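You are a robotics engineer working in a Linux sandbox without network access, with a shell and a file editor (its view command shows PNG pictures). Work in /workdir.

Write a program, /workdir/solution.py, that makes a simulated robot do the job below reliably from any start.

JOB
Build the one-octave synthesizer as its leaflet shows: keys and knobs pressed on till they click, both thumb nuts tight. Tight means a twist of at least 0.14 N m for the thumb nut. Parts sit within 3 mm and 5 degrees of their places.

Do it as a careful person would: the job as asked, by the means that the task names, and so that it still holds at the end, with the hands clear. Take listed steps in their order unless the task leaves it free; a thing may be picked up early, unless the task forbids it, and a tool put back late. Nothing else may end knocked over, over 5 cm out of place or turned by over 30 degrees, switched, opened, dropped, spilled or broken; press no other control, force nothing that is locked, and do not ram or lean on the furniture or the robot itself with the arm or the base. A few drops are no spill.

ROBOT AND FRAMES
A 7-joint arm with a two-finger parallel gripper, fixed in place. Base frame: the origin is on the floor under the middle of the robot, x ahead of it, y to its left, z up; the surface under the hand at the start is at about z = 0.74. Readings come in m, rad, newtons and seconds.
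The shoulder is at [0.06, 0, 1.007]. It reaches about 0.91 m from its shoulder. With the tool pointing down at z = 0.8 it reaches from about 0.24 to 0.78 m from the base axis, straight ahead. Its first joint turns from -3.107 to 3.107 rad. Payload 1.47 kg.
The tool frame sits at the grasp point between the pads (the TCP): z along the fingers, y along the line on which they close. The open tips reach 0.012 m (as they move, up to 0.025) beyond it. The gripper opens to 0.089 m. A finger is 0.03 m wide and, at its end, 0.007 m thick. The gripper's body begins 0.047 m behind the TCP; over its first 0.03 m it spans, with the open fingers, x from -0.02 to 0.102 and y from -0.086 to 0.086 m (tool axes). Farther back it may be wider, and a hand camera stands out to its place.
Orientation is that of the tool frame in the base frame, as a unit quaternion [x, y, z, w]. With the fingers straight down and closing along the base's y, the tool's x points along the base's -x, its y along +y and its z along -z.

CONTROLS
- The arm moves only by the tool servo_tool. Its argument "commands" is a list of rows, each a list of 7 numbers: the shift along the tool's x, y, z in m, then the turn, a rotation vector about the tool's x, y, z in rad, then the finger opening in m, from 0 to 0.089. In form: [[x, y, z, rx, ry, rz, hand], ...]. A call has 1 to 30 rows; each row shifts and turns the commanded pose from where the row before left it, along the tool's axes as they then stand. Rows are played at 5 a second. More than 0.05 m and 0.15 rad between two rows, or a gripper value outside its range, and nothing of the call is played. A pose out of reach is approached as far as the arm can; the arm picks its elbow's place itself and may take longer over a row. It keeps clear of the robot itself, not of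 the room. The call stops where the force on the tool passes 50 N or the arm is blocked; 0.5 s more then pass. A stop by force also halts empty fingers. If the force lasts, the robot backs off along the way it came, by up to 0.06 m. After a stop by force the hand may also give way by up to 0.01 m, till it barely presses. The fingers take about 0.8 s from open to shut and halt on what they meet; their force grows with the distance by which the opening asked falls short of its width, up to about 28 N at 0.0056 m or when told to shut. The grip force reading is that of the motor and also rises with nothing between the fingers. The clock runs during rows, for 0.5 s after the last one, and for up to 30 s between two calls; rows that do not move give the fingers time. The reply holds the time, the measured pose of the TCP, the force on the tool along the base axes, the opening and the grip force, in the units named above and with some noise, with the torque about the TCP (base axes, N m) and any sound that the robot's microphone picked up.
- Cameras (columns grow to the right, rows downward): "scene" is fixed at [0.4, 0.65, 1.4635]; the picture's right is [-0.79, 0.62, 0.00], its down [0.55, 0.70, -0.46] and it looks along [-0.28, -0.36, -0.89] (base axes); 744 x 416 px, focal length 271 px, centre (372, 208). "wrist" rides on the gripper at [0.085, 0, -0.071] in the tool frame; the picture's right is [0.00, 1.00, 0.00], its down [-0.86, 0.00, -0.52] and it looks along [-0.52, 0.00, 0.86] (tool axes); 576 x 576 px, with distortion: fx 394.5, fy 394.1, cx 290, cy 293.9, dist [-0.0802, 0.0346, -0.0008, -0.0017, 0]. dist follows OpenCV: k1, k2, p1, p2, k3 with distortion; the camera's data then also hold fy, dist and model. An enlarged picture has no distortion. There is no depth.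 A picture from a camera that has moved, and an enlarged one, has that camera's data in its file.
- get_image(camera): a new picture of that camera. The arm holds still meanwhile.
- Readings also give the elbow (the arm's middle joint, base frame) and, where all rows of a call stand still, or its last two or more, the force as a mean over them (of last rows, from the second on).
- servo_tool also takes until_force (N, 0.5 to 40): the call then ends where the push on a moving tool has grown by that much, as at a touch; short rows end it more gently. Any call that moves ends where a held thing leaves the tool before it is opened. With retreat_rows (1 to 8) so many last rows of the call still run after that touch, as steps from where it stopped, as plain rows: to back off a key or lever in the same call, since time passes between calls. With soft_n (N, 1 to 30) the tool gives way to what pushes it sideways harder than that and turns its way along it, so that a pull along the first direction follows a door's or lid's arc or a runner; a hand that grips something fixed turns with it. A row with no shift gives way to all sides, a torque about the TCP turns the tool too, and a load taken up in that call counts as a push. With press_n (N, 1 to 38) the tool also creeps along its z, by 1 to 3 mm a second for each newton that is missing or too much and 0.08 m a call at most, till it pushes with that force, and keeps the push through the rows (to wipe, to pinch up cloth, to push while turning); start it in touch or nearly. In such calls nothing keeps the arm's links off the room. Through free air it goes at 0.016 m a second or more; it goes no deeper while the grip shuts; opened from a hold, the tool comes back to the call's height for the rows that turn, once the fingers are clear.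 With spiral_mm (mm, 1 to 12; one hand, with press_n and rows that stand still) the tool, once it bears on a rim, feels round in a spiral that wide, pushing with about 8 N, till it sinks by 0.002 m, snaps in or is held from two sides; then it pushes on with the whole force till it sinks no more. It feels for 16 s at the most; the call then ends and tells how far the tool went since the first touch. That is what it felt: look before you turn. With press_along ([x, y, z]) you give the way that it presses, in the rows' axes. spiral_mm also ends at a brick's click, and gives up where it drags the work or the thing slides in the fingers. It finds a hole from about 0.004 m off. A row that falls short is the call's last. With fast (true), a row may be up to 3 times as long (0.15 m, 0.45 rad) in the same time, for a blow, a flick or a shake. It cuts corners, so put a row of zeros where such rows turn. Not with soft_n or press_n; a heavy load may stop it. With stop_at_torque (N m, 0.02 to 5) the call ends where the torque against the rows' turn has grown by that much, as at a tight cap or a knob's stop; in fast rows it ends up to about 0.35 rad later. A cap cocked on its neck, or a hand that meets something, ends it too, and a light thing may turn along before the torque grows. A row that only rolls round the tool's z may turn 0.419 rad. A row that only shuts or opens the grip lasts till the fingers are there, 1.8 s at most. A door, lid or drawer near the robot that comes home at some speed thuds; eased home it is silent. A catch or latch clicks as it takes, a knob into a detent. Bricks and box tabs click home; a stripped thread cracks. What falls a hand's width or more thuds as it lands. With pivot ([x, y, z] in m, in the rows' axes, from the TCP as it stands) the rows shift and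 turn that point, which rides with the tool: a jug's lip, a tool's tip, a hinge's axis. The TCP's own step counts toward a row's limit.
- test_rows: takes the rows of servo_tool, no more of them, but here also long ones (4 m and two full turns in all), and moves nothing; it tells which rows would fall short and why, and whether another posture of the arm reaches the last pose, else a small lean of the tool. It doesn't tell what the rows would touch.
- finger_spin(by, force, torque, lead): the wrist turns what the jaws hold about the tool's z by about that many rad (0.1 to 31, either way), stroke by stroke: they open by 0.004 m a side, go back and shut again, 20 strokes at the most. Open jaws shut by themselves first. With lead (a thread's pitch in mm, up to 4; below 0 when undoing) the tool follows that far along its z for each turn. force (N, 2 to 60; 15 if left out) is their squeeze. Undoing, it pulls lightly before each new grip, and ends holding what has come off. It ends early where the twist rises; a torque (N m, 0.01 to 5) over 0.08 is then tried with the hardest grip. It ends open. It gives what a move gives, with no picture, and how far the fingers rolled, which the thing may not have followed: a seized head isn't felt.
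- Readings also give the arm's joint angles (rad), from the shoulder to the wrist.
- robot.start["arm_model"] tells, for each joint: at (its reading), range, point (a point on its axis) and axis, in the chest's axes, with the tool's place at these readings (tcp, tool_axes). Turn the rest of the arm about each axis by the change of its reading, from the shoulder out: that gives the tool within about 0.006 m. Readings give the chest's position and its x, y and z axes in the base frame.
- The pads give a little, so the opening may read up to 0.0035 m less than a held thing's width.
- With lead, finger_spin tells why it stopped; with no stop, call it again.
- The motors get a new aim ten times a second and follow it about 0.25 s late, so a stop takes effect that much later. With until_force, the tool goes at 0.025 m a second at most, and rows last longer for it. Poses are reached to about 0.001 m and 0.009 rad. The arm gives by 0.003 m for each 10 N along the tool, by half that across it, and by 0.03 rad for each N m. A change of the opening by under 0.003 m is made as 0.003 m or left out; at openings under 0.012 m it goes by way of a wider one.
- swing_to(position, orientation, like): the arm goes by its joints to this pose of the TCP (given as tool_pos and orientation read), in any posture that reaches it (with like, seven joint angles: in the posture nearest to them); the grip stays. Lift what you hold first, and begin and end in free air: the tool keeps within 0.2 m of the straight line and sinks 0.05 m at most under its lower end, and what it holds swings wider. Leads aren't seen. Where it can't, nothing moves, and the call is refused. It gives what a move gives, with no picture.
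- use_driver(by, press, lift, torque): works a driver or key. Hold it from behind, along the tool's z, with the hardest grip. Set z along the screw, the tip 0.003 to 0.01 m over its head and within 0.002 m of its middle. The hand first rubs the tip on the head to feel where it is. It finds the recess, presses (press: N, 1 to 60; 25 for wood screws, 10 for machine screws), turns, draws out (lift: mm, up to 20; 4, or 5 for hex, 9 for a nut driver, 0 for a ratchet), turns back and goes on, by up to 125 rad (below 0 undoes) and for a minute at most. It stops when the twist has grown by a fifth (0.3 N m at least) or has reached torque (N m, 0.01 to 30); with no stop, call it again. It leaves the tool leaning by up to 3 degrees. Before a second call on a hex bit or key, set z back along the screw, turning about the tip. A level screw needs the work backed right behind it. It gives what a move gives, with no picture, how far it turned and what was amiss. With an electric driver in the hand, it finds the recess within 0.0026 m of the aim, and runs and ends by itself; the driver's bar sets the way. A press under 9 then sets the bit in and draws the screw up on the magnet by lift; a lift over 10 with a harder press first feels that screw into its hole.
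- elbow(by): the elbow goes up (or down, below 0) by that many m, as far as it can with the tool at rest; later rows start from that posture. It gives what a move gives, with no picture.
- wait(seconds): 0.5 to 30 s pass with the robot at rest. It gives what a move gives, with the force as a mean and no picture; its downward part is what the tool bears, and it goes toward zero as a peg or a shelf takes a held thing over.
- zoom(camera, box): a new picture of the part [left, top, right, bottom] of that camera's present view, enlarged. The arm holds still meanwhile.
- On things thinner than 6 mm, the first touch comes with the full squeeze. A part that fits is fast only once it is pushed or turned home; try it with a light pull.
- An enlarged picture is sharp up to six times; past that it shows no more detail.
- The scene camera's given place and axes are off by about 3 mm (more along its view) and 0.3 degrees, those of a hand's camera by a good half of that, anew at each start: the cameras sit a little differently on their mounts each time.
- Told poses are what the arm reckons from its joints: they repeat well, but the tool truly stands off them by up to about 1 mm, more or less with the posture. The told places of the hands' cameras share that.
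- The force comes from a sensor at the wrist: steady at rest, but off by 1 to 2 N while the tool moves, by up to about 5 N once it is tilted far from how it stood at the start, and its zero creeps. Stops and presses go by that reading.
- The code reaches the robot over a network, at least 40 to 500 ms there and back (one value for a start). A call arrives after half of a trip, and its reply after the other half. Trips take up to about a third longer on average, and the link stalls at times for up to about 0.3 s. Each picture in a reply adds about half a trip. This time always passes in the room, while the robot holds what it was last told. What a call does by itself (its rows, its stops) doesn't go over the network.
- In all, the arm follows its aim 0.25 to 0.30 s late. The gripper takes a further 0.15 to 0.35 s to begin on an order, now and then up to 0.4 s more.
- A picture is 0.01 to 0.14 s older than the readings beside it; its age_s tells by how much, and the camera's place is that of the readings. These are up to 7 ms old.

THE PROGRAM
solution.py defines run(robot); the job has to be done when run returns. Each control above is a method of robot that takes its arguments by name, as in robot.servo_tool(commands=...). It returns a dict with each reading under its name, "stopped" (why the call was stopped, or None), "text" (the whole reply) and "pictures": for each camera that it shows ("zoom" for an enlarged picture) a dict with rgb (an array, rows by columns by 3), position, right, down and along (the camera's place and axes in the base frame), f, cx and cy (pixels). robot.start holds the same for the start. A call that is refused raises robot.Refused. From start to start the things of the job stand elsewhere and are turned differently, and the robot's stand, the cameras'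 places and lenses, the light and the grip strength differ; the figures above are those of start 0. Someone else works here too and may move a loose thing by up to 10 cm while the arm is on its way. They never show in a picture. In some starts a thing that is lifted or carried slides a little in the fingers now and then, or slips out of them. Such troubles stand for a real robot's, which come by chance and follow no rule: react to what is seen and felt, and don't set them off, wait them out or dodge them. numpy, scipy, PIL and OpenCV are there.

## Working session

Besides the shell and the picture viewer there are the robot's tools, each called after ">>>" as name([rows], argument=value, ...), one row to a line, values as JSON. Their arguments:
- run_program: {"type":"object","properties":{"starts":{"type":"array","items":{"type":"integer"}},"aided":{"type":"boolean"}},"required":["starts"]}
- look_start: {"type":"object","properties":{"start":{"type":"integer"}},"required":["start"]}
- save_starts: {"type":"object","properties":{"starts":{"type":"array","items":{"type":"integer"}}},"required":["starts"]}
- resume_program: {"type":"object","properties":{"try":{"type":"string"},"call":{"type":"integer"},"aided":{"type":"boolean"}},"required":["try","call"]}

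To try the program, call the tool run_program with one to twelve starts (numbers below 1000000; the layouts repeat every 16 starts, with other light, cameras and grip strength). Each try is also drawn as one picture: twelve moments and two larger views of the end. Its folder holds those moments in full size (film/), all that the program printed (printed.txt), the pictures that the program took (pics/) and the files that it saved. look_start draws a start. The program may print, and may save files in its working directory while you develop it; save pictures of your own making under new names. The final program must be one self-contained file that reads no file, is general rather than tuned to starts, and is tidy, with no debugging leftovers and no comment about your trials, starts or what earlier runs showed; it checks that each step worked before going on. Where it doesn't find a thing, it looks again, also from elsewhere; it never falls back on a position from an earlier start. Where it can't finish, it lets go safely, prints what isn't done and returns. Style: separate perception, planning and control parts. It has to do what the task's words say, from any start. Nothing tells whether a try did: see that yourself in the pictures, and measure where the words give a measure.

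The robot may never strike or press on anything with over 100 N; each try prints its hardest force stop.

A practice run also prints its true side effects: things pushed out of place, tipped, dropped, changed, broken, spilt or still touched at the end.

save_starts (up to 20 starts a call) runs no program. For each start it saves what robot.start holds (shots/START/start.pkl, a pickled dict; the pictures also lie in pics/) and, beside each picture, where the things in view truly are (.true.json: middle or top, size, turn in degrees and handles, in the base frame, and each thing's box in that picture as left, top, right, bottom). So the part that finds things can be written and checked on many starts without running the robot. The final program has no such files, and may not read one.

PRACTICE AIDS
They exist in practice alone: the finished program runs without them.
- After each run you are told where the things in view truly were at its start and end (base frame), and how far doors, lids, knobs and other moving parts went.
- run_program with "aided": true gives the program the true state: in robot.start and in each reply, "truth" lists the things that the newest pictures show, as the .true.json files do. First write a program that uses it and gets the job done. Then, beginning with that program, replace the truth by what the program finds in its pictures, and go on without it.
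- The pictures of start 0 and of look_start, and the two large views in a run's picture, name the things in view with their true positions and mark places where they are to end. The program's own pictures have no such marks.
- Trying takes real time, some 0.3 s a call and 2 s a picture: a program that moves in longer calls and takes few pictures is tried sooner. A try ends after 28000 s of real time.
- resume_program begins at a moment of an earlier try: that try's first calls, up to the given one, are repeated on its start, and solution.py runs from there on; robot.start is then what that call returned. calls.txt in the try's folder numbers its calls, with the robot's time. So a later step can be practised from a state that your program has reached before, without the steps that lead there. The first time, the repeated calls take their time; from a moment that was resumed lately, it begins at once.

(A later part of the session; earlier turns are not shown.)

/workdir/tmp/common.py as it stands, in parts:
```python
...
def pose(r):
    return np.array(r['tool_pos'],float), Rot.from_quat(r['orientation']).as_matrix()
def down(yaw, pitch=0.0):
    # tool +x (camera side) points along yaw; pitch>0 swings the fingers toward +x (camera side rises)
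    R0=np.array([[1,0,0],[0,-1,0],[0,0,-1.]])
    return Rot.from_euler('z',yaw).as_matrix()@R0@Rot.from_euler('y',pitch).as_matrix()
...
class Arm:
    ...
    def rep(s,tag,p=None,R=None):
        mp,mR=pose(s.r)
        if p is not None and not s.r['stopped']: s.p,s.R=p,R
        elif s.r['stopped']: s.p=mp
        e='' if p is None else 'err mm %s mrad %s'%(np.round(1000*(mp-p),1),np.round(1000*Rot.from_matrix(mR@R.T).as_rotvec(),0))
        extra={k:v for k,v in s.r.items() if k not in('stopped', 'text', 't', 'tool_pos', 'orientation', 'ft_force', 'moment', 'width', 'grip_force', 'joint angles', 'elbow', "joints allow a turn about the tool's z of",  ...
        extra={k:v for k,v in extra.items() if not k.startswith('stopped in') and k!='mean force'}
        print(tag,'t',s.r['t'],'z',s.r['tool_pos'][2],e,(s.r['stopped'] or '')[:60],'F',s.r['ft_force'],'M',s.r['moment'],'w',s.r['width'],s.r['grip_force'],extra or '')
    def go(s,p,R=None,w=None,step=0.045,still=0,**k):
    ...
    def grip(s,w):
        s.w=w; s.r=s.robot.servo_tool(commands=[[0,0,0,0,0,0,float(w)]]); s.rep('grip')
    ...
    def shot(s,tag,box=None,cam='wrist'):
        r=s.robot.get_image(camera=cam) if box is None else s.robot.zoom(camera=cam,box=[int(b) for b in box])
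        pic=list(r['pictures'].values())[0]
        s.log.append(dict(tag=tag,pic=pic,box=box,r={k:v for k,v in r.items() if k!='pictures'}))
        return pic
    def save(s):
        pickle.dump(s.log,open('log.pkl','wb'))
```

```bash
cd /workdir && cat tmp/common.py && cat tmp/geo.py && cat tmp/fit.py && cat tmp/mont.py && cat solution.py | tail -120
```

```text
import numpy as np, cv2, pickle, time
from scipy.spatial.transform import Rotation as Rot
np.set_printoptions(precision=4,suppress=True,linewidth=200)
def pose(r):
    return np.array(r['tool_pos'],float), Rot.from_quat(r['orientation']).as_matrix()
def down(yaw, pitch=0.0):
    # tool +x (camera side) points along yaw; pitch>0 swings the fingers toward +x (camera side rises)
    R0=np.array([[1,0,0],[0,-1,0],[0,0,-1.]])
    return Rot.from_euler('z',yaw).as_matrix()@R0@Rot.from_euler('y',pitch).as_matrix()
class Kin:
    def __init__(s,start):
        m=start['arm_model']; s.at=np.array(m['at']); s.rng=np.array(m['range'])
        o=np.array(start['chest position'])
        s.pt=np.array(m['point'])+o; s.ax=np.array(m['axis']); s.ax/=np.linalg.norm(s.ax,axis=1)[:,None]
        s.p=np.array(m['tcp'])+o; s.R=np.array(m['tool_axes']).T
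    def fk(s,q):
        R=np.eye(3);t=np.zeros(3);P=[];A=[]
        for i in range(7):
            P.append(R@s.pt[i]+t);A.append(R@s.ax[i])
            Ri=cv2.Rodrigues(s.ax[i]*(q[i]-s.at[i]))[0]
            t=t+R@(s.pt[i]-Ri@s.pt[i]);R=R@Ri
        return R@s.p+t,R@s.R,np.array(P),np.array(A)
    def ik(s,p,R):
        az=np.arctan2(p[1],p[0]-0.06); yaw=np.arctan2(R[1,0],R[0,0])
        q=np.array([az,0.1,0,1.3,0,1.2,np.clip((az-yaw+np.pi)%(2*np.pi)-np.pi,-3,3)])
        for it in range(100):
            pp,RR,P,A=s.fk(q)
            e=np.r_[p-pp,0.3*Rot.from_matrix(R@RR.T).as_rotvec()]
            J=np.vstack([np.cross(A,pp-P).T,0.3*A.T])
            if np.linalg.norm(e)<1e-4: return q
            q=np.clip(q+J.T@np.linalg.solve(J@J.T+1e-3*np.eye(6),e),s.rng[:,0]+.03,s.rng[:,1]-.03)
        return None
CAM=np.array([0.085,0,-0.071]); TILT=np.arcsin(0.5184)
class Arm:
    def __init__(s,robot):
        s.robot=robot; s.r=robot.start; s.p,s.R=pose(s.r); s.w=s.r['width']; s.kin=Kin(robot.start); s.log=[]
    def rows(s,p,R,w=None,step=0.045,turn=0.14):
        w=s.w if w is None else w
        rv=Rot.from_matrix(s.R.T@R).as_rotvec()
        n=int(max(1,np.ceil(np.linalg.norm(p-s.p)/step),np.ceil(np.linalg.norm(rv)/turn)))
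        out=[];Rc=s.R.copy()
        for i in range(n):
            out.append([*(Rc.T@(p-s.p)/n),*(rv/n),min(w,0.089)])
            Rc=Rc@Rot.from_rotvec(rv/n).as_matrix()
        return out
    def rep(s,tag,p=None,R=None):
        mp,mR=pose(s.r)
        if p is not None and not s.r['stopped']: s.p,s.R=p,R
        elif s.r['stopped']: s.p=mp
        e='' if p is None else 'err mm %s mrad %s'%(np.round(1000*(mp-p),1),np.round(1000*Rot.from_matrix(mR@R.T).as_rotvec(),0))
        extra={k:v for k,v in s.r.items() if k not in('stopped', 'text', 't', 'tool_pos', 'orientation', 'ft_force', 'moment', 'width', 'grip_force', 'joint angles', 'elbow', "joints allow a turn about the tool's z of", 'chest position', 'chest axes', 'truth', 'pictures')}
        extra={k:v for k,v in extra.items() if not k.startswith('stopped in') and k!='mean force'}
        print(tag,'t',s.r['t'],'z',s.r['tool_pos'][2],e,(s.r['stopped'] or '')[:60],'F',s.r['ft_force'],'M',s.r['moment'],'w',s.r['width'],s.r['grip_force'],extra or '')
    def go(s,p,R=None,w=None,step=0.045,still=0,**k):
        p=np.array(p,float); R=s.R if R is None else R
        rows=s.rows(p,R,w,step)
        rows+=[[0,0,0,0,0,0,rows[-1][6]]]*still
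        for i in range(0,len(rows),30):
            s.r=s.robot.servo_tool(commands=[[float(x) for x in r] for r in rows[i:i+30]],**k)
            if s.r['stopped']: break
        if w is not None: s.w=w
        s.rep('go',p,R)
        return s.r
    def grip(s,w):
        s.w=w; s.r=s.robot.servo_tool(commands=[[0,0,0,0,0,0,float(w)]]); s.rep('grip')
    def swing(s,p,R):
        q=s.kin.ik(np.array(p),R)
        k={} if q is None else dict(like=[float(x) for x in q])
        s.r=s.robot.swing_to(position=[float(x) for x in p],orientation=[float(x) for x in Rot.from_matrix(R).as_quat()],**k)
        s.rep('swing',np.array(p),R); print('   q',s.r['joint angles'])
    def view(s,target,dist,yaw,pitch):
        R=down(yaw,pitch); along=R@np.array([-np.sin(TILT),0,np.cos(TILT)])
        s.swing(np.array(target)-dist*along-R@CAM,R)
    def shot(s,tag,box=None,cam='wrist'):
        r=s.robot.get_image(camera=cam) if box is None else s.robot.zoom(camera=cam,box=[int(b) for b in box])
        pic=list(r['pictures'].values())[0]
        s.log.append(dict(tag=tag,pic=pic,box=box,r={k:v for k,v in r.items() if k!='pictures'}))
        return pic
    def save(s):
        pickle.dump(s.log,open('log.pkl','wb'))
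import numpy as np, cv2, pickle
from scipy.spatial.transform import Rotation as Rot
from scipy.optimize import least_squares
np.set_printoptions(precision=4,suppress=True,linewidth=200)
class V:
    def __init__(s,pic,mount=np.zeros(6)):
        s.pic=pic; s.rgb=pic['rgb']
        A=np.array([pic['right'],pic['down'],pic['along']]).T
        u,_,vt=np.linalg.svd(A); s.A0=u@vt; s.p0=np.array(pic['position'])
        s.f=np.array([pic['f'],pic.get('fy',pic['f'])]); s.c=np.array([pic['cx'],pic['cy']]); s.d=pic.get('dist')
        s.set(mount)
    def set(s,m):
        s.p=s.p0+s.A0@m[:3]; s.A=s.A0@cv2.Rodrigues(np.array(m[3:6],float))[0]
    def proj(s,P):
        q=(np.asarray(P)-s.p)@s.A; x=q[...,0]/q[...,2]; y=q[...,1]/q[...,2]
        if s.d is not None:
            k1,k2,p1,p2,_=s.d; r=x*x+y*y; g=1+k1*r+k2*r*r
            x,y=x*g+2*p1*x*y+p2*(r+2*x*x),y*g+p1*(r+2*y*y)+2*p2*x*y
        return np.stack([x,y],-1)*s.f+s.c
    def ray(s,uv):
        uv=np.asarray(uv,float).reshape(-1,1,2)
        K=np.array([[s.f[0],0,s.c[0]],[0,s.f[1],s.c[1]],[0,0,1]])
        n=cv2.undistortPoints(uv,K,None if s.d is None else np.array(s.d))[:,0]
        return np.c_[n,np.ones(len(n))]@s.A.T
    def hit(s,uv,z):
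        d=s.ray(uv); return s.p+d*((z-s.p[2])/d[:,2:3])
def frame(x,y,z,yaw):
    T=np.eye(4); T[:3,:3]=Rot.from_euler('z',yaw).as_matrix(); T[:3,3]=x,y,z; return T
def ap(T,P): return np.asarray(P)@T[:3,:3].T+T[:3,3]
def ortho(vs,T,z,xr,yr,res,grid=10):
    xs=np.arange(xr[0],xr[1],res); ys=np.arange(yr[1],yr[0],-res)
    X,Y=np.meshgrid(xs,ys); P=ap(T,np.stack([X,Y,0*X+z],-1)/1000)
    out=np.zeros(X.shape+(3,),np.uint8)
    for v in vs:
        uv=v.proj(P).astype(np.float32); h,w=v.rgb.shape[:2]
        ok=(uv[...,0]>=0)&(uv[...,0]<=w-1)&(uv[...,1]>=0)&(uv[...,1]<=h-1)
        out[ok]=cv2.remap(v.rgb,uv[...,0],uv[...,1],cv2.INTER_LINEAR)[ok]
    if grid:
        for x in np.arange(np.ceil(xr[0]/grid)*grid,xr[1],grid):
            i=int(round((x-xr[0])/res)); out[::6,min(i,out.shape[1]-1)]=(255,255,0); cv2.putText(out,str(int(x)),(i-10,12),0,0.35,(255,255,0),1)
        for y in np.arange(np.ceil(yr[0]/grid)*grid,yr[1],grid):
            i=int(round((yr[1]-y)/res)); out[min(i,out.shape[0]-1),::6]=(255,255,0); cv2.putText(out,str(int(y)),(2,i),0,0.35,(255,255,0),1)
    return out
from geo import *
from scipy.ndimage import map_coordinates
# primitives (mm): ('b',x0,x1,y0,y1,z0,z1) ('c',x,y,r,z0,z1[,rtop]) ('h',x,y,r,z) flat circle
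def samples(prims,eye,n_per):
    """returns points, tangents, prim idx ; counts fixed by n_per (list cached)"""
    P=[];Tn=[];I=[];k=0
    def cnt(L):
        nonlocal k
        if k>=len(n_per): n_per.append(max(1,int(L/n_per[0])))
        k+=1; return n_per[k-1]
    k=1
    for i,p in enumerate(prims):
        if p[0]=='b':
            B=np.array(p[1:7],float).reshape(3,2)
            for ax in range(3):
                a,b=(ax+1)%3,(ax+2)%3
                n=cnt(B[ax,1]-B[ax,0]); t=(np.arange(n)+.5)/n
                for u in (0,1):
                    for v in (0,1):
                        Q=np.zeros((n,3)); Q[:,ax]=B[ax,0]+t*(B[ax,1]-B[ax,0]); Q[:,a]=B[a,u]; Q[:,b]=B[b,v]
                        P.append(Q); Tn.append(np.tile(np.eye(3)[ax],(n,1))); I+= [i]*n
        elif p[0]=='c':
            _,x,y,r,z0,z1=p[:6]
            d=eye[:2]-[x,y]; D=np.linalg.norm(d); a0=np.arctan2(d[1],d[0]); al=np.arccos(min(1,r/max(D,1e-6)))
            n=max(3,cnt(z1-z0)); t=(np.arange(n)+.5)/n
            for a in (a0-al,a0+al):
                P.append(np.c_[np.full(n,x+r*np.cos(a)),np.full(n,y+r*np.sin(a)),z0+t*(z1-z0)]); Tn.append(np.tile([0,0,1.],(n,1))); I+=[i]*n
            m=max(5,cnt(3*r)); a=a0+np.linspace(-1.2,1.2,m)
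            P.append(np.c_[x+r*np.cos(a),y+r*np.sin(a),np.full(m,z0)]); Tn.append(np.c_[-np.sin(a),np.cos(a),0*a]); I+=[i]*m
        elif p[0]=='h':
            _,x,y,r,z=p
            m=max(8,cnt(6.3*r)); a=np.arange(m)*2*np.pi/m
            P.append(np.c_[x+r*np.cos(a),y+r*np.sin(a),np.full(m,z)]); Tn.append(np.c_[-np.sin(a),np.cos(a),0*a]); I+=[i]*m
    return np.vstack(P),np.vstack(Tn),np.array(I)
def visible(prims,eye,P,I,eps=0.3):
    ok=np.ones(len(P),bool); d=eye-P
    for i,p in enumerate(prims):
        if p[0]=='b': B=np.array(p[1:7],float).reshape(3,2)+[[eps,-eps]]; skip=np.zeros(len(P),bool)
        elif p[0]=='c': B=np.array([[p[1]-p[3],p[1]+p[3]],[p[2]-p[3],p[2]+p[3]],[p[4]+eps,p[5]-eps]]); skip=I==i
        else: continue
        with np.errstate(divide='ignore',invalid='ignore'):
            t0=(B[:,0]-P)/d; t1=(B[:,1]-P)/d
        lo=np.minimum(t0,t1).max(1); hi=np.maximum(t0,t1).min(1)
        ok&=~((lo<hi)&(hi>0)&(lo<1))|skip
    return ok
def finger_mask(v,P):
    q=(P-v.p0)@v.A0; u=q[:,0]/q[:,2]*394+290; w=q[:,1]/q[:,2]*394+294
    return ~(((w>345)&(np.abs(u-290)>140))|(w>550))
def search(v,uv,nrm,rad):
    if not hasattr(v,'g'): v.g=cv2.GaussianBlur(np.sqrt(v.rgb.astype(np.float32)/255+0.01),(0,0),0.8)
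    s=np.arange(-rad-1,rad+1.01,0.5); tan=np.c_[-nrm[:,1],nrm[:,0]]
    prof=0
    for o in (-2,0,2):
        X=uv[:,None]+s[None,:,None]*nrm[:,None]+o*tan[:,None]
        prof=prof+np.stack([map_coordinates(v.g[...,c],[X[...,1],X[...,0]],order=1,mode='nearest') for c in range(3)],-1)/3
    g=np.linalg.norm(prof[:,2:]-prof[:,:-2],axis=-1); s=s[1:-1]
    j=np.argmax((g*np.exp(-0.5*(s/rad)**2))[:,1:-1],1)+1; r=np.arange(len(uv))
    a,b,c=g[r,j-1],g[r,j],g[r,j+1]
    off=s[j]+0.5*np.clip(0.5*(a-c)/np.minimum(a-2*b+c,-1e-9),-1,1)
    return off,b
def fit(views,model,par,free,rads,step=3,minG=0.012,vis=finger_mask,verbose=True):
    """model(par)->(T,prims); par includes m0..m5 mount (mm,mrad)"""
    def mount(par): return np.array([par.get(f'm{i}',0) for i in range(6)])/1000
    for rad in rads:
        obs=[]
        for v in views:
            v.set(mount(par)); T,prims=model(par); eye=ap(np.linalg.inv(T),v.p)*1000; npr=[step]
            P,Tn,I=samples(prims,eye,npr); W=ap(T,P/1000); uv=v.proj(W)
            ok=visible(prims,eye,P,I)&(uv>8).all(1)&(uv<np.array(v.rgb.shape[1::-1])-8).all(1)&(((W-v.p)@v.A[:,2])>0.02)&(W[:,2]>0.7395)
            if vis: ok&=vis(v,W)
            idx=np.nonzero(ok)[0]
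            if len(idx)<3: continue
            t=v.proj(ap(T,(P+0.1*Tn)/1000))[idx]-uv[idx]; t/=np.linalg.norm(t,axis=1)[:,None]+1e-12; nrm=np.c_[-t[:,1],t[:,0]]
            sc=v.f[0]/np.linalg.norm(W[idx]-v.p,axis=1).mean()/1000
            off,g=search(v,uv[idx],nrm,max(2,rad*sc)); k=g>minG
            obs.append((v,npr,idx[k],(uv[idx]+off[:,None]*nrm)[k],nrm[k],sc))
        def res(x):
            q=dict(par); q.update(zip(free,x)); T,prims=model(q); out=[]
            for v,npr,idx,tg,nrm,sc in obs:
                v.set(mount(q)); eye=ap(np.linalg.inv(T),v.p)*1000
                P=samples(prims,eye,npr)[0][idx]
                out.append(((v.proj(ap(T,P/1000))-tg)*nrm).sum(1)/sc)
            return np.concatenate(out+[0.05*(x-x0)]+[np.array([q.get(f'm{i}',0)*0.004]*200) for i in range(6)])
        x0=np.array([par.get(k,0) for k in free],float)
        s=least_squares(res,x0,loss='cauchy',f_scale=max(0.12,rad/5),max_nfev=4,diff_step=None,x_scale='jac')
        par.update(zip(free,s.x))
        if verbose: print('rad',rad,'n',len(s.fun),'med',np.median(np.abs(s.fun[:-1200-len(free)])).round(3))
    for v in views: v.set(mount(par))
    print({k:round(float(x),2) for k,x in par.items()})
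    return par
def draw(v,T,prims,scale=1):
    eye=ap(np.linalg.inv(T),v.p)*1000; P,Tn,I=samples(prims,eye,[1.0]); ok=visible(prims,eye,P,I)
    im=cv2.resize(v.rgb,None,fx=scale,fy=scale,interpolation=cv2.INTER_CUBIC)
    for u in (v.proj(ap(T,P[ok]/1000))+0.5)*scale-0.5:
        if 0<=u[0]<im.shape[1]-1 and 0<=u[1]<im.shape[0]-1: im[int(round(u[1])),int(round(u[0]))]=(255,0,255)
    return im
import sys,pickle,numpy as np,cv2
def mont(ims,cols,out,size=None,labels=None):
    ims=[i.copy() for i in ims]
    if size: ims=[cv2.resize(i,(size,int(size*i.shape[0]/i.shape[1])),interpolation=cv2.INTER_AREA) for i in ims]
    h=max(i.shape[0] for i in ims); w=max(i.shape[1] for i in ims)
    ims=[np.pad(i,((0,h-i.shape[0]),(0,w-i.shape[1]),(0,0))) for i in ims]
    if labels:
        for i,l in zip(ims,labels): cv2.putText(i,str(l),(4,16),0,0.5,(255,0,255),1,cv2.LINE_AA)
    while len(ims)%cols: ims.append(np.zeros_like(ims[0]))
    m=np.vstack([np.hstack(ims[i:i+cols]) for i in range(0,len(ims),cols)])
    cv2.imwrite(out,m[:,:,::-1])
if __name__=='__main__':
    log=pickle.load(open(sys.argv[1],'rb'))
    idx=eval(sys.argv[2]); cols=int(sys.argv[3]); size=int(sys.argv[4]) if len(sys.argv)>4 else None
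    mont([log[i]['pic']['rgb'] for i in idx],cols,'/workdir/tmp/m.png',size,[f"{i} {log[i]['tag']}" for i in idx])
import numpy as np, cv2, pickle, time
from scipy.spatial.transform import Rotation as Rot
np.set_printoptions(precision=4,suppress=True,linewidth=200)
def pose(r):
    return np.array(r['tool_pos'],float), Rot.from_quat(r['orientation']).as_matrix()
def down(yaw, pitch=0.0):
    # tool +x (camera side) points along yaw; pitch>0 swings the fingers toward +x (camera side rises)
    R0=np.array([[1,0,0],[0,-1,0],[0,0,-1.]])
    return Rot.from_euler('z',yaw).as_matrix()@R0@Rot.from_euler('y',pitch).as_matrix()
class Kin:
    def __init__(s,start):
        m=start['arm_model']; s.at=np.array(m['at']); s.rng=np.array(m['range'])
        o=np.array(start['chest position'])
        s.pt=np.array(m['point'])+o; s.ax=np.array(m['axis']); s.ax/=np.linalg.norm(s.ax,axis=1)[:,None]
        s.p=np.array(m['tcp'])+o; s.R=np.array(m['tool_axes']).T
    def fk(s,q):
        R=np.eye(3);t=np.zeros(3);P=[];A=[]
        for i in range(7):
            P.append(R@s.pt[i]+t);A.append(R@s.ax[i])
            Ri=cv2.Rodrigues(s.ax[i]*(q[i]-s.at[i]))[0]
            t=t+R@(s.pt[i]-Ri@s.pt[i]);R=R@Ri
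        return R@s.p+t,R@s.R,np.array(P),np.array(A)
    def ik(s,p,R):
        az=np.arctan2(p[1],p[0]-0.06); yaw=np.arctan2(R[1,0],R[0,0])
        q=np.array([az,0.1,0,1.3,0,1.2,np.clip((az-yaw+np.pi)%(2*np.pi)-np.pi,-3,3)])
        for it in range(100):
            pp,RR,P,A=s.fk(q)
            e=np.r_[p-pp,0.3*Rot.from_matrix(R@RR.T).as_rotvec()]
            J=np.vstack([np.cross(A,pp-P).T,0.3*A.T])
            if np.linalg.norm(e)<1e-4: return q
            q=np.clip(q+J.T@np.linalg.solve(J@J.T+1e-3*np.eye(6),e),s.rng[:,0]+.03,s.rng[:,1]-.03)
        return None
CAM=np.array([0.085,0,-0.071]); TILT=np.arcsin(0.5184)
class Arm:
    def __init__(s,robot):
        s.robot=robot; s.r=robot.start; s.p,s.R=pose(s.r); s.w=s.r['width']; s.kin=Kin(robot.start); s.log=[]
    def rows(s,p,R,w=None,step=0.045,turn=0.14):
        w=s.w if w is None else w
        rv=Rot.from_matrix(s.R.T@R).as_rotvec()
        n=int(max(1,np.ceil(np.linalg.norm(p-s.p)/step),np.ceil(np.linalg.norm(rv)/turn)))
        out=[];Rc=s.R.copy()
        for i in range(n):
            out.append([*(Rc.T@(p-s.p)/n),*(rv/n),min(w,0.089)])
            Rc=Rc@Rot.from_rotvec(rv/n).as_matrix()
        return out
    def rep(s,tag,p=None,R=None):
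        mp,mR=pose(s.r)
        if p is not None and not s.r['stopped']: s.p,s.R=p,R
        elif s.r['stopped']: s.p=mp
        e='' if p is None else 'err mm %s mrad %s'%(np.round(1000*(mp-p),1),np.round(1000*Rot.from_matrix(mR@R.T).as_rotvec(),0))
        extra={k:v for k,v in s.r.items() if k not in('stopped', 'text', 't', 'tool_pos', 'orientation', 'ft_force', 'moment', 'width', 'grip_force', 'joint angles', 'elbow', "joints allow a turn about the tool's z of", 'chest position', 'chest axes', 'truth', 'pictures')}
        extra={k:v for k,v in extra.items() if not k.startswith('stopped in') and k!='mean force'}
        print(tag,'t',s.r['t'],'z',s.r['tool_pos'][2],e,(s.r['stopped'] or '')[:60],'F',s.r['ft_force'],'M',s.r['moment'],'w',s.r['width'],s.r['grip_force'],extra or '')
    def go(s,p,R=None,w=None,step=0.045,still=0,**k):
        p=np.array(p,float); R=s.R if R is None else R
        rows=s.rows(p,R,w,step)
        rows+=[[0,0,0,0,0,0,rows[-1][6]]]*still
        for i in range(0,len(rows),30):
            s.r=s.robot.servo_tool(commands=[[float(x) for x in r] for r in rows[i:i+30]],**k)
            if s.r['stopped']: break
        if w is not None: s.w=w
        s.rep('go',p,R)
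        return s.r
    def grip(s,w):
        s.w=w; s.r=s.robot.servo_tool(commands=[[0,0,0,0,0,0,float(w)]]); s.rep('grip')
    def swing(s,p,R):
        q=s.kin.ik(np.array(p),R)
        k={} if q is None else dict(like=[float(x) for x in q])
        s.r=s.robot.swing_to(position=[float(x) for x in p],orientation=[float(x) for x in Rot.from_matrix(R).as_quat()],**k)
        s.rep('swing',np.array(p),R); print('   q',s.r['joint angles'])
    def view(s,target,dist,yaw,pitch):
        R=down(yaw,pitch); along=R@np.array([-np.sin(TILT),0,np.cos(TILT)])
        s.swing(np.array(target)-dist*along-R@CAM,R)
    def shot(s,tag,box=None,cam='wrist'):
        r=s.robot.get_image(camera=cam) if box is None else s.robot.zoom(camera=cam,box=[int(b) for b in box])
        pic=list(r['pictures'].values())[0]
        s.log.append(dict(tag=tag,pic=pic,box=box,r={k:v for k,v in r.items() if k!='pictures'}))
        return pic
    def save(s):
        pickle.dump(s.log,open('log.pkl','wb'))
import sys
D=np.radians; Z=np.array([0,0,1.]); Z0=0.7402
def u(a): return np.array([np.cos(a),np.sin(a),0])
def case(x,y,z): return np.array([0.37506,0.38909,Z0])+(u(D(-45))*x+u(D(45))*y+Z*z)/1000
TIP=0.025
def run(robot):
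    sys.stdout=open('out.txt','w')
    a=Arm(robot)
    def exact(p,R):
        a.go(p+0.004*Z,R@Rot.from_euler('z',0.04).as_matrix()); a.go(p,R)
    def sink(p,n,d=0.001):
        for i in range(n): a.go(p-Z*d*(i+1))
    try:
        c=np.array([0.60694,0.06657,Z0]); R=down(D(-45.11)); tcp=c+Z*(0.004+0.022)
        a.swing(tcp+0.06*Z,R); a.grip(0.072); exact(tcp+0.04*Z,R); a.shot('pre')
        a.go(tcp,step=0.01,until_force=5); a.grip(0); a.go(tcp+0.08*Z); a.shot('held')
        R=down(D(-45)); t=case(0,21,60+4+22)
        a.go(t+0.02*Z,R); exact(t+0.01*Z,R); a.shot('hover')
        print('PANEL'); a.go(t+0.002*Z); sink(t+0.002*Z,7,0.003); a.grip(0.064); a.go(t+0.04*Z); a.shot('after')
        c=np.array([0.20502,0.29427,Z0]); R=down(D(45)); tcp=c+Z*(0.004+TIP)
        a.go(tcp+0.09*Z,R,0.04); exact(tcp+0.04*Z,R); a.shot('pre')
        a.go(tcp,step=0.01,until_force=5); a.grip(0); a.go(tcp+0.08*Z); a.shot('held')
        t=case(-106.5,27,59+4)+TIP*Z
        a.go(t+0.03*Z,R); exact(t+0.01*Z,R); a.shot('hover')
        print('NUT'); a.go(t+0.002*Z); a.go(t-0.014*Z,step=0.001,until_force=3); a.shot('on')
        for i in range(5):
            a.r=robot.finger_spin(by=31,force=15,torque=0.2,lead=0.8); a.rep('spin'); print(a.r['text']); a.shot('spun')
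            if 'no stop' not in a.r['text'] and i>2: break
        a.p,a.R=pose(a.r); a.w=a.r['width']
        a.go(a.p+0.05*Z); a.shot('after')
        c=np.array([0.40828,0.51607,Z0]); R=down(D(-45)); tcp=c+Z*(0.004+TIP)
        a.swing(tcp+0.09*Z,R); a.grip(0.04); exact(tcp+0.04*Z,R); a.shot('pre')
        a.go(tcp,step=0.01,until_force=5); a.grip(0); a.go(tcp+0.08*Z); a.shot('held')
        R=down(D(45)); t=case(-20,30,60+4)+TIP*Z
        a.go(t+0.03*Z,R); exact(t+0.01*Z,R); a.shot('hover')
        print('KNOB'); a.go(t+0.002*Z); sink(t+0.002*Z,11,0.002); a.grip(0.03); a.go(t+0.04*Z); a.shot('after')
        for o in a.log[-1]['r']['truth']:
            if o['centre'][2]>0.755: print(o)
    finally:
        a.save(); sys.stdout.flush()
```

```bash
cd /workdir && cat runs/010_start0/out.txt | cut -c1-260 | tail -70; python3 tmp/mont.py runs/010_start0/log.pkl "list(range(16))" 4 480
```

```text
moment: [-0.02, -0.05, 0.01]
width: 0.032
grip_force: 0.0
joint angles: [1.492, 0.492, -0.461, 1.894, 0.309, 0.824, 3.065]
elbow: [0.097, 0.1781, 1.243]
chest position: [0.0001, 0.0001, 1.007]
chest axes: [[1.0, 0.0, 0.0], [0.0, 1.0, 0.0], [0.0, 0.0, 1.0]]
fingers rolled: 18.85
strokes: 7
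spin t 208.3 z 0.8168  the twist at the wrist rose to the torque asked for F [-0.5, 0.1, -0.3] M [-0.01, -0.08, 0.01] w 0.032 0.1 {'fingers rolled': 0.716, 'strokes': 2}
t: 208.3
tool_pos: [0.319, 0.4828, 0.8168]
orientation: [0.869, 0.495, -0.007, -0.002]
ft_force: [-0.5, 0.1, -0.3]
mean force: [-0.49, 0.03, -0.17]
moment: [-0.01, -0.08, 0.01]
width: 0.032
grip_force: 0.1
joint angles: [0.92, 0.457, 0.169, 1.892, -0.089, 0.812, 0.098]
elbow: [0.159, 0.1449, 1.247]
chest position: [0.0001, 0.0001, 1.007]
chest axes: [[1.0, 0.0, 0.0], [0.0, 1.0, 0.0], [0.0, 0.0, 1.0]]
fingers rolled: 0.716
strokes: 2
stopped: the twist at the wrist rose to the torque asked for
spin t 235.9 z 0.8171  the twist at the wrist rose to the torque asked for F [0.0, 0.0, -0.1] M [0.0, 0.0, 0.01] w 0.0324 0.1 {'fingers rolled': 1.937, 'strokes': 4}
t: 235.9
tool_pos: [0.3192, 0.4833, 0.8171]
orientation: [0.866, 0.501, -0.009, 0.001]
ft_force: [0.0, 0.0, -0.1]
mean force: [-0.06, -0.04, -0.08]
moment: [0.0, 0.0, 0.01]
width: 0.0324
grip_force: 0.1
joint angles: [0.876, 0.464, 0.22, 1.883, -0.122, 0.822, 0.11]
elbow: [0.1651, 0.143, 1.246]
chest position: [0.0001, 0.0001, 1.007]
chest axes: [[1.0, 0.0, 0.0], [0.0, 1.0, 0.0], [0.0, 0.0, 1.0]]
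fingers rolled: 1.937
strokes: 4
stopped: the twist at the wrist rose to the torque asked for
go t 237.8 z 0.8676 err mm [-0.1  0.1  0.5] mrad [ 1. -2.  0.]  F [0.0, 0.3, 0.2] M [-0.04, 0.0, 0.01] w 0.0324 0.0 
swing t 241.3 z 0.8592 err mm [0.7 0.4 0. ] mrad [-3. -1. -2.]  F [-0.1, 0.1, 0.2] M [0.0, -0.03, 0.01] w 0.0324 0.0 
   q [0.991, 0.623, -0.017, 1.484, 0.01, 1.037, 1.759]
grip t 242.8 z 0.8589   F [-0.4, -0.1, 0.0] M [0.01, -0.06, 0.01] w 0.0406 0.0 
go t 244.1 z 0.8131 err mm [ 0.5 -0.1 -0.1] mrad [-1. -2.  0.]  F [-0.5, 0.0, 0.0] M [-0.01, -0.06, 0.02] w 0.0406 0.1 
go t 245.2 z 0.8092 err mm [ 0.2 -0.1  0. ] mrad [-1. -2. -5.]  F [-0.2, 0.1, -0.1] M [0.0, -0.03, 0.01] w 0.0406 0.0 
go t 248.2 z 0.769 err mm [-0.1 -0.2 -0.2] mrad [-1. -2. -5.]  F [-0.3, 0.4, -0.2] M [-0.06, -0.04, 0.01] w 0.0406 0.1 
grip t 249.9 z 0.7692   F [-0.1, 0.4, -0.2] M [-0.06, -0.02, 0.01] w 0.0187 27.8 
go t 251.3 z 0.8491 err mm [ 0.4 -0.4 -0.1] mrad [-1. -2. -0.]  F [-0.2, 0.2, 0.2] M [-0.01, -0.05, 0.02] w 0.0187 28.1 
go t 255.0 z 0.8591 err mm [-0.4  0.3 -0.1] mrad [-4. -2. -4.]  F [-0.3, 0.3, 0.1] M [-0.04, -0.05, -0.01] w 0.0187 27.9 
go t 256.1 z 0.8434 err mm [-0.2  0.7  0.2] mrad [-1. -3.  2.]  F [-0.2, 0.0, 0.5] M [0.01, -0.04, 0.01] w 0.0187 27.8 
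go t 257.2 z 0.8388 err mm [-0.7  0.5 -0.4] mrad [-3. -3. -1.]  F [-0.4, 0.2, 0.1] M [-0.02, -0.06, 0.01] w 0.0187 28.3 
KNOB
go t 258.8 z 0.8305 err mm [-0.5 -0.6 -0.7] mrad [-1. -3. -1.]  F [-0.2, 0.1, 0.0] M [-0.01, -0.04, 0.02] w 0.0187 28.3 
go t 259.8 z 0.8286 err mm [-0.4  0.1 -0.6] mrad [-3. -3. -1.]  F [0.1, 0.0, 0.1] M [0.01, 0.01, 0.01] w 0.0187 28.1 
go t 260.9 z 0.8269 err mm [-0.3  0.2 -0.3] mrad [-3. -3. -1.]  F [-0.5, -0.1, -0.1] M [0.01, -0.08, 0.01] w 0.0187 28.1 
go t 262.0 z 0.8246 err mm [-0.5 -0.  -0.6] mrad [-3. -3. -1.]  F [-0.5, -0.3, 0.1] M [0.03, -0.08, 0.02] w 0.0187 27.6 
go t 263.1 z 0.8221 err mm [-0.5  0.1 -1.1] mrad [-3. -3. -1.]  F [0.0, 0.1, 0.2] M [-0.03, -0.01, 0.01] w 0.0187 28.5 
go t 264.1 z 0.8203 err mm [-0.8 -0.2 -0.9] mrad [-3. -3. -1.]  F [-0.2, -0.1, 0.1] M [0.02, -0.03, 0.02] w 0.0187 28.0 
go t 265.1 z 0.8186 err mm [-0.5  0.2 -0.6] mrad [-3. -3. -1.]  F [0.0, 0.0, 0.0] M [-0.04, -0.02, 0.01] w 0.0187 28.1 
go t 266.2 z 0.8183 err mm [-0.4  0.2  1.1] mrad [-1. -3. -1.]  F [-0.8, -0.9, 3.2] M [-0.07, -0.01, 0.01] w 0.0187 27.9 
go t 267.3 z 0.8183 err mm [-0.4  0.2  3.1] mrad [-1. -3. -1.]  F [-1.8, -2.0, 5.8] M [-0.12, 0.02, 0.01] w 0.0187 27.3 
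go t 268.3 z 0.8182 err mm [-0.4  0.2  5. ] mrad [-1. -3. -1.]  F [-3.0, -3.8, 9.3] M [-0.13, 0.04, 0.01] w 0.0187 28.2 
go t 269.4 z 0.8181 err mm [-0.3  0.2  6.9] mrad [-1. -3. -1.]  F [-4.3, -5.4, 13.0] M [-0.17, 0.06, 0.0] w 0.0187 27.9 
go t 270.5 z 0.8181 err mm [-0.2  0.2  8.9] mrad [-1. -3. -1.]  F [-5.4, -7.0, 16.7] M [-0.23, 0.1, 0.01] w 0.0187 27.7 
grip t 272.3 z 0.8173   F [-0.5, 0.5, 0.2] M [-0.07, -0.07, 0.01] w 0.03 0.0 
go t 273.6 z 0.8678 err mm [-0.3 -0.6 -1.4] mrad [-3. -3. -4.]  F [-0.3, 0.4, -0.3] M [-0.06, -0.05, 0.01] w 0.03 0.0 
{'name': 'knob panel', 'centre': [0.39, 0.404, 0.781], 'size': [0.235, 0.056, 0.012], 'yaw': -45.0, 'tilt': 0, 'foot_top_z': [0.775, 0.787]}
{'name': 'thumb nut', 'centre': [0.319, 0.483, 0.794], 'size': [0.021, 0.02, 0.015], 'yaw': -82.0, 'tilt': 0, 'foot_top_z': [0.787, 0.802]}
```

View /workdir/start0/pics/000_scene.png

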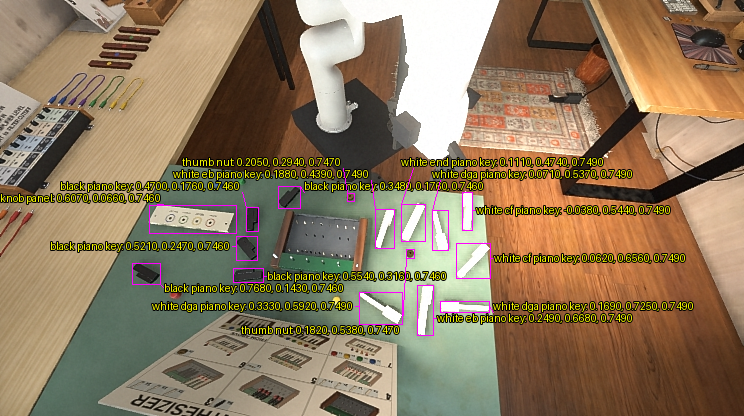

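View /workdir/tmp/m.png

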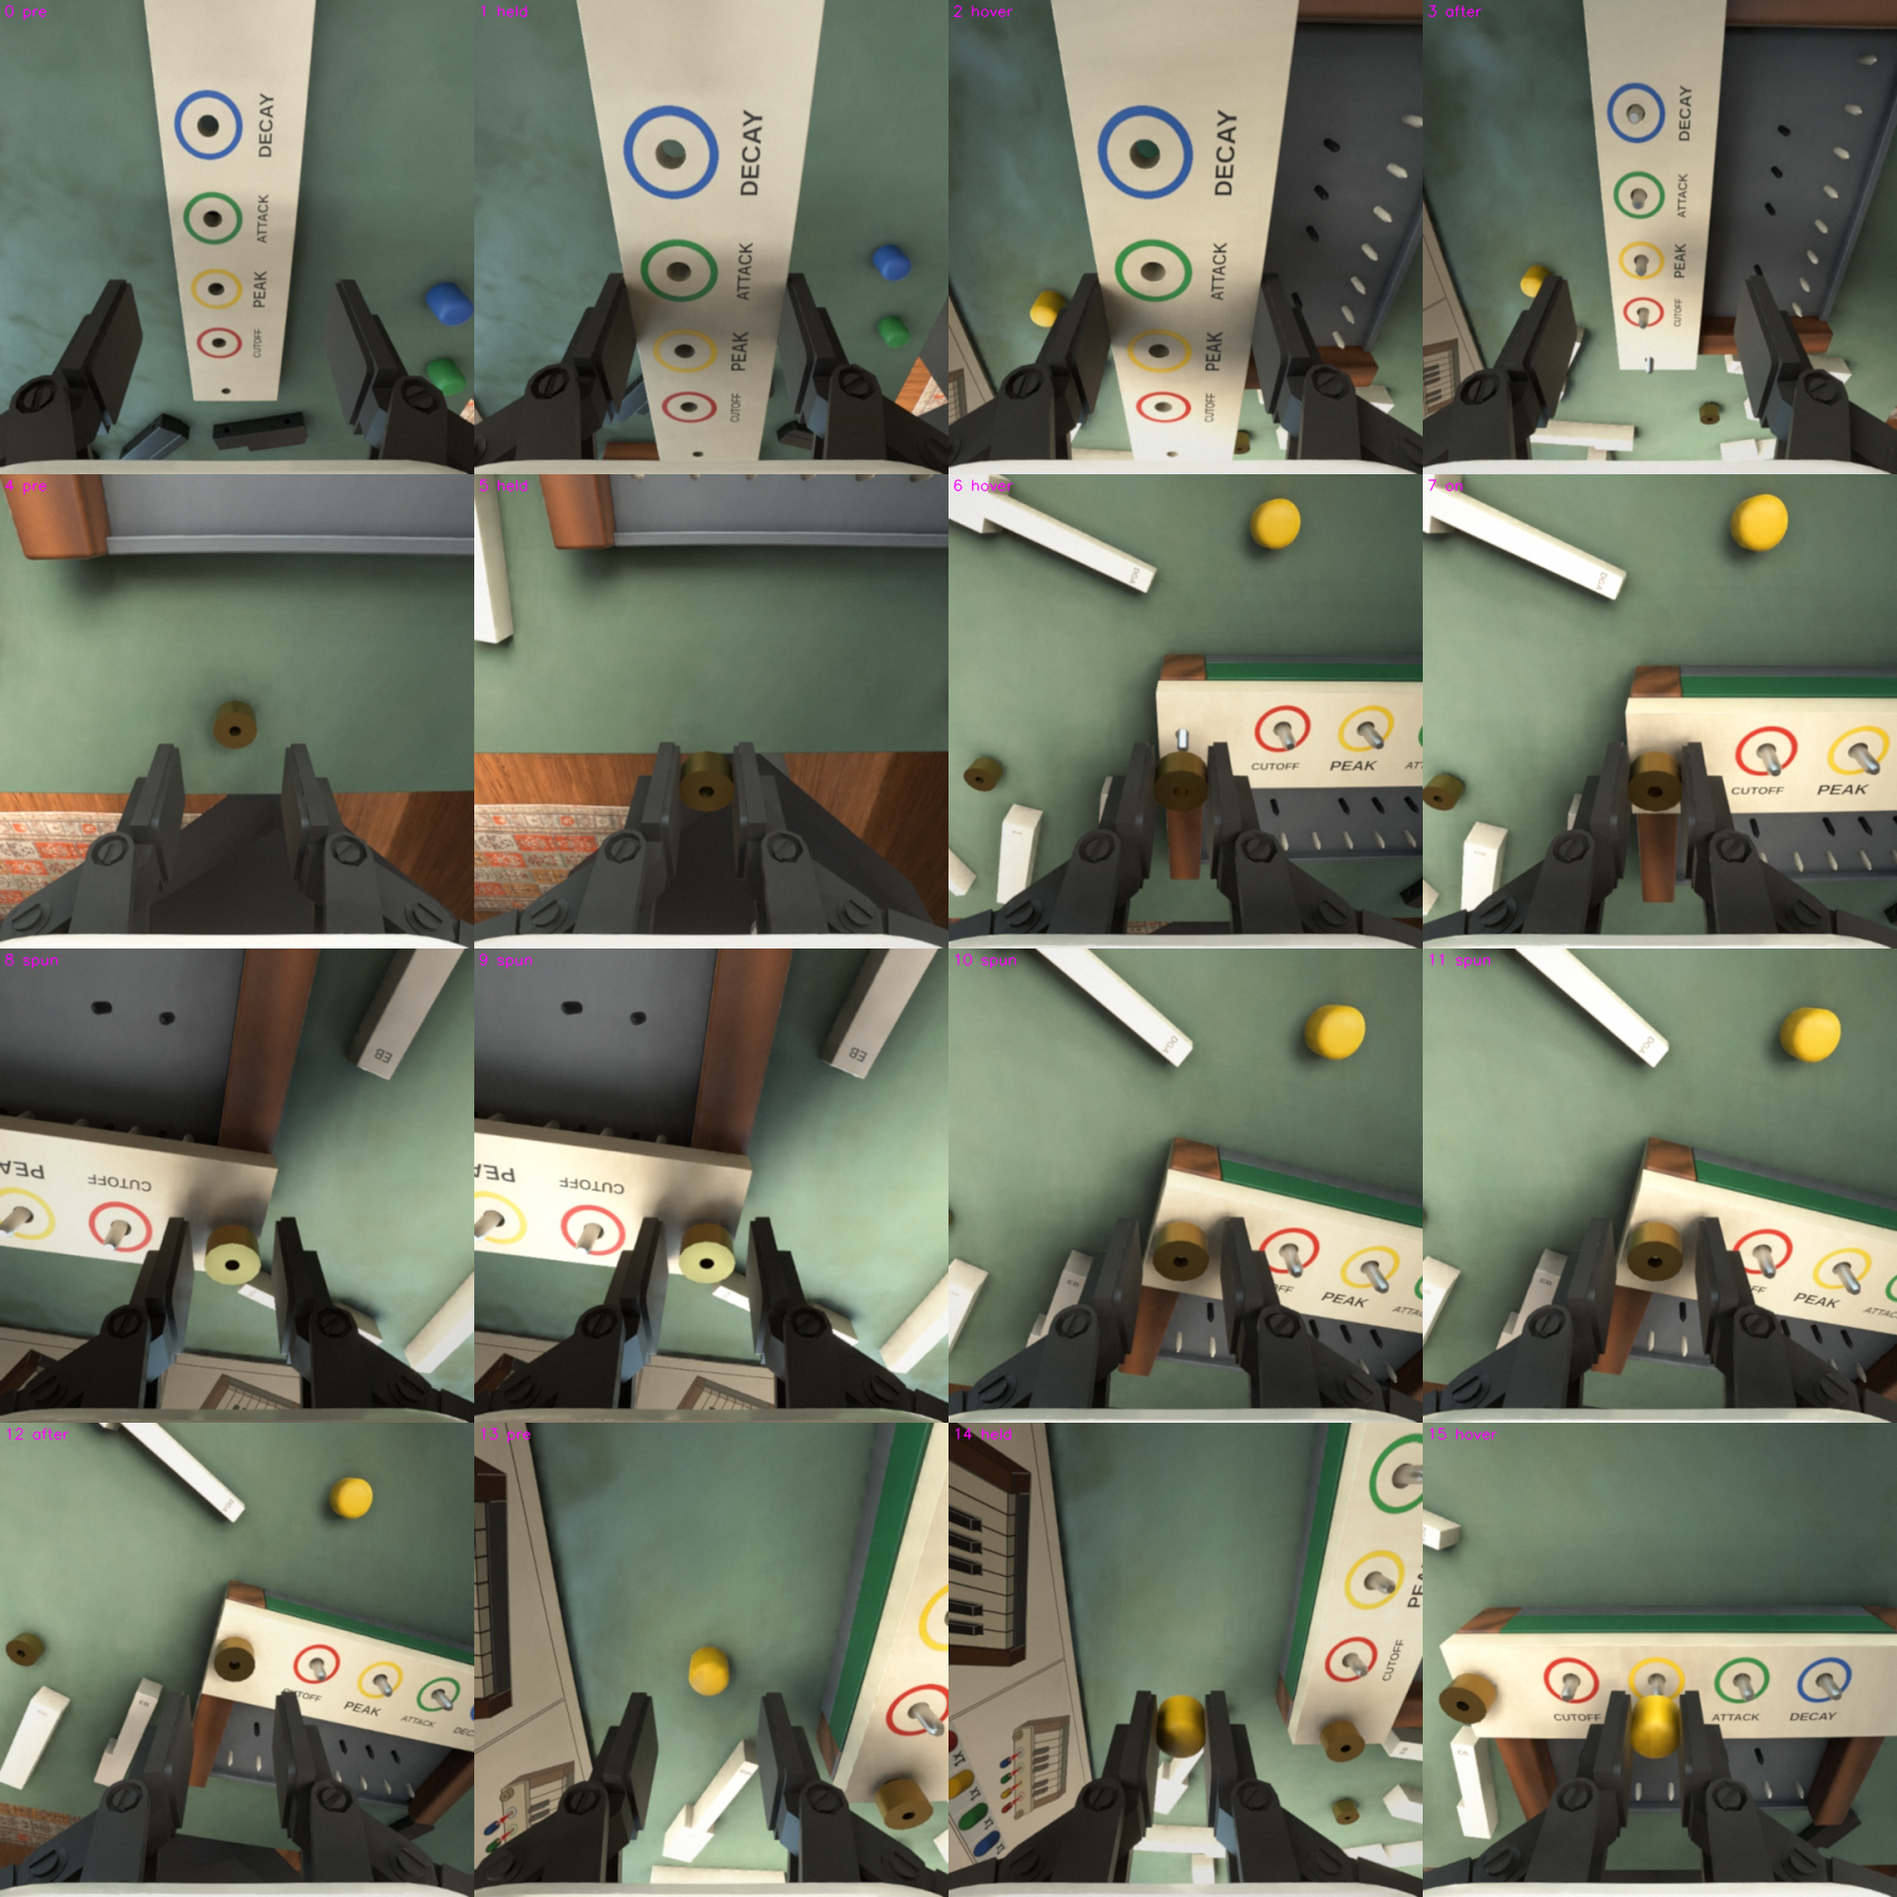

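```bash
cd /workdir && cat runs/010_start0/calls.txt | tail -30 | cut -c1-200; ls runs/010_start0; cat shots/0/pics/000_scene.true.json | head -c 1500
```

```text
48 237.8 s servo_tool
49 238.2 s get_image
50 241.3 s swing_to
51 242.8 s servo_tool
52 244.1 s servo_tool
53 245.2 s servo_tool
54 245.5 s get_image
55 248.2 s servo_tool
56 249.9 s servo_tool
57 251.3 s servo_tool
58 251.6 s get_image
59 255.0 s servo_tool
60 256.1 s servo_tool
61 257.2 s servo_tool
62 257.5 s get_image
63 258.8 s servo_tool
64 259.8 s servo_tool
65 260.9 s servo_tool
66 262.0 s servo_tool
67 263.1 s servo_tool
68 264.1 s servo_tool
69 265.1 s servo_tool
70 266.2 s servo_tool
71 267.3 s servo_tool
72 268.3 s servo_tool
73 269.4 s servo_tool
74 270.5 s servo_tool
75 272.3 s servo_tool
76 273.6 s servo_tool
77 273.9 s get_image
calls.txt
film
film.png
log.pkl
out.txt
pics
printed.txt
solution.py
{"time_s": 0.0, "things": [{"name": "knob panel", "centre": [0.607, 0.066, 0.746], "size": [0.235, 0.056, 0.012], "yaw": -45.0, "tilt": 0, "foot_top_z": [0.74, 0.752], "box": [149, 205, 236, 233]}, {"name": "black piano key", "centre": [0.47, 0.176, 0.746], "size": [0.012, 0.072, 0.028], "yaw": 155.0, "tilt": 90, "foot_top_z": [0.74, 0.752], "box": [246, 207, 258, 231]}, {"name": "black piano key", "centre": [0.521, 0.247, 0.746], "size": [0.012, 0.072, 0.028], "yaw": -167.0, "tilt": 90, "foot_top_z": [0.74, 0.752], "box": [236, 236, 257, 260]}, {"name": "black piano key", "centre": [0.554, 0.316, 0.746], "size": [0.012, 0.072, 0.028], "yaw": -115.0, "tilt": 90, "foot_top_z": [0.74, 0.752], "box": [233, 268, 263, 282]}, {"name": "black piano key", "centre": [0.768, 0.143, 0.746], "size": [0.012, 0.072, 0.028], "yaw": 33.0, "tilt": 90, "foot_top_z": [0.74, 0.752], "box": [132, 263, 160, 284]}, {"name":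 "black piano key", "centre": [0.348, 0.176, 0.746], "size": [0.012, 0.072, 0.028], "yaw": -66.0, "tilt": 90, "foot_top_z": [0.74, 0.752], "box": [278, 186, 300, 208]}, {"name": "white cf piano key", "centre": [0.062, 0.656, 0.749], "size": [0.022, 0.115, 0.018], "yaw": -86.0, "tilt": 0, "foot_top_z": [0.74, 0.758], "box": [456, 243, 490, 278]}, {"name": "white dga piano key", "centre": [0.071, 0.537, 0.749], "size": [0.022, 0.115, 0.018], "yaw": 149.0, "tilt": 0, "foot_top_z": [0.74, 0.758], "box": [432, 210, 448, 250]}, {"name": "white eb piano key", "centre": [0.188, 0.439, 0.
```

```bash
cd /workdir && cp tmp/common.py solution.py && cat >> solution.py <<'EOF'
import sys
D=np.radians; Z=np.array([0,0,1.]); Z0=0.7402
def u(a): return np.array([np.cos(a),np.sin(a),0])
def case(x,y,z): return np.array([0.37506,0.38909,Z0])+(u(D(-45))*x+u(D(45))*y+Z*z)/1000
TIP=0.025
def run(robot):
    sys.stdout=open('out.txt','w')
    a=Arm(robot)
    def exact(p,R):
        a.go(p+0.004*Z,R@Rot.from_euler('z',0.04).as_matrix()); a.go(p,R)
    def sink(p,n,d=0.001):
        for i in range(n): a.go(p-Z*d*(i+1))
    try:
        a.grip(0); R=down(D(45)); t=case(-20,30,67)+0.0243*Z
        exact(t+0.005*Z,R); sink(t+0.002*Z,12,0.002)
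        a.go(t+0.03*Z); a.shot('after')
        a.go(t+0.03*Z); print('press_n'); a.go(t+0.002*Z)
        a.r=robot.servo_tool(commands=[[0,0,0,0,0,0,0]]*12,press_n=30); a.rep('press'); print(a.r['text'])
        a.p,_=pose(a.r); a.go(t+0.03*Z); a.shot('after')
    finally:
        a.save(); sys.stdout.flush()
EOF
sed -i "s/s.r=robot.start; s.p,s.R=pose(s.r); s.w=s.r\['width'\]; s.kin=Kin(robot.start)/s.r=robot.start; s.p,s.R=pose(s.r); s.w=s.r['width']; s.kin=None/" solution.py
```

```text
(no output)
```

>>> resume_program(try="010_start0", call=76)

```text
start 0: the program ran to its end; ended at 299 s after 22 calls; force stops 0; side effects: none; picture: runs/011_start0/film.png
truly, at the start (base frame, m): knob panel middle [0.607, 0.066, 0.746], turned -45.0 degrees; black piano key middle [0.47, 0.176, 0.746], turned 155.0 degrees; black piano key middle [0.521, 0.247, 0.746], turned -167.0 degrees; black piano key middle [0.554, 0.316, 0.746], turned -115.0 degrees; black piano key middle [0.768, 0.143, 0.746], turned 33.0 degrees; black piano key middle [0.348, 0.176, 0.746], turned -66.0 degrees; white cf piano key middle [0.062, 0.656, 0.749], turned -86.0 degrees; white dga piano key middle [0.071, 0.537, 0.749], turned 149.0 degrees; white eb piano key middle [0.188, 0.439, 0.749], turned -56.0 degrees; white cf piano key middle [-0.038, 0.544, 0.749], turned -50.0 degrees; white dga piano key middle [0.169, 0.725, 0.749], turned 49.0 degrees; white dga piano key middle [0.333, 0.592, 0.749], turned -160.0 degrees; white eb piano key middle [0.249, 0.668, 0.749], turned -51.0 degrees; white end piano key middle [0.111, 0.474, 0.749], turned -65.0 degrees; thumb nut middle [0.205, 0.294, 0.747], turned -45.0 degrees; thumb nut middle [0.182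, 0.538, 0.747], turned -133.0 degrees
truly, at the end (base frame, m): knob panel middle [0.39, 0.405, 0.781], turned -45.0 degrees; black piano key middle [0.47, 0.176, 0.746], turned 155.0 degrees; black piano key middle [0.521, 0.247, 0.746], turned -167.0 degrees; black piano key middle [0.554, 0.316, 0.746], turned -115.0 degrees; black piano key middle [0.768, 0.143, 0.746], turned 33.0 degrees; black piano key middle [0.348, 0.176, 0.746], turned -66.0 degrees; white cf piano key middle [0.062, 0.656, 0.749], turned -86.0 degrees; white dga piano key middle [0.071, 0.537, 0.749], turned 149.0 degrees; white eb piano key middle [0.188, 0.439, 0.749], turned -56.0 degrees; white cf piano key middle [-0.038, 0.544, 0.749], turned -50.0 degrees; white dga piano key middle [0.169, 0.725, 0.749], turned 49.0 degrees; white dga piano key middle [0.333, 0.592, 0.749], turned -160.0 degrees; white eb piano key middle [0.249, 0.668, 0.749], turned -51.0 degrees; white end piano key middle [0.111, 0.474, 0.749], turned -65.0 degrees; thumb nut middle [0.319, 0.484, 0.794], turned -82.0 degrees; thumb nut middle [0.182, 0.538, 0.747], turned -133.0 degrees
```

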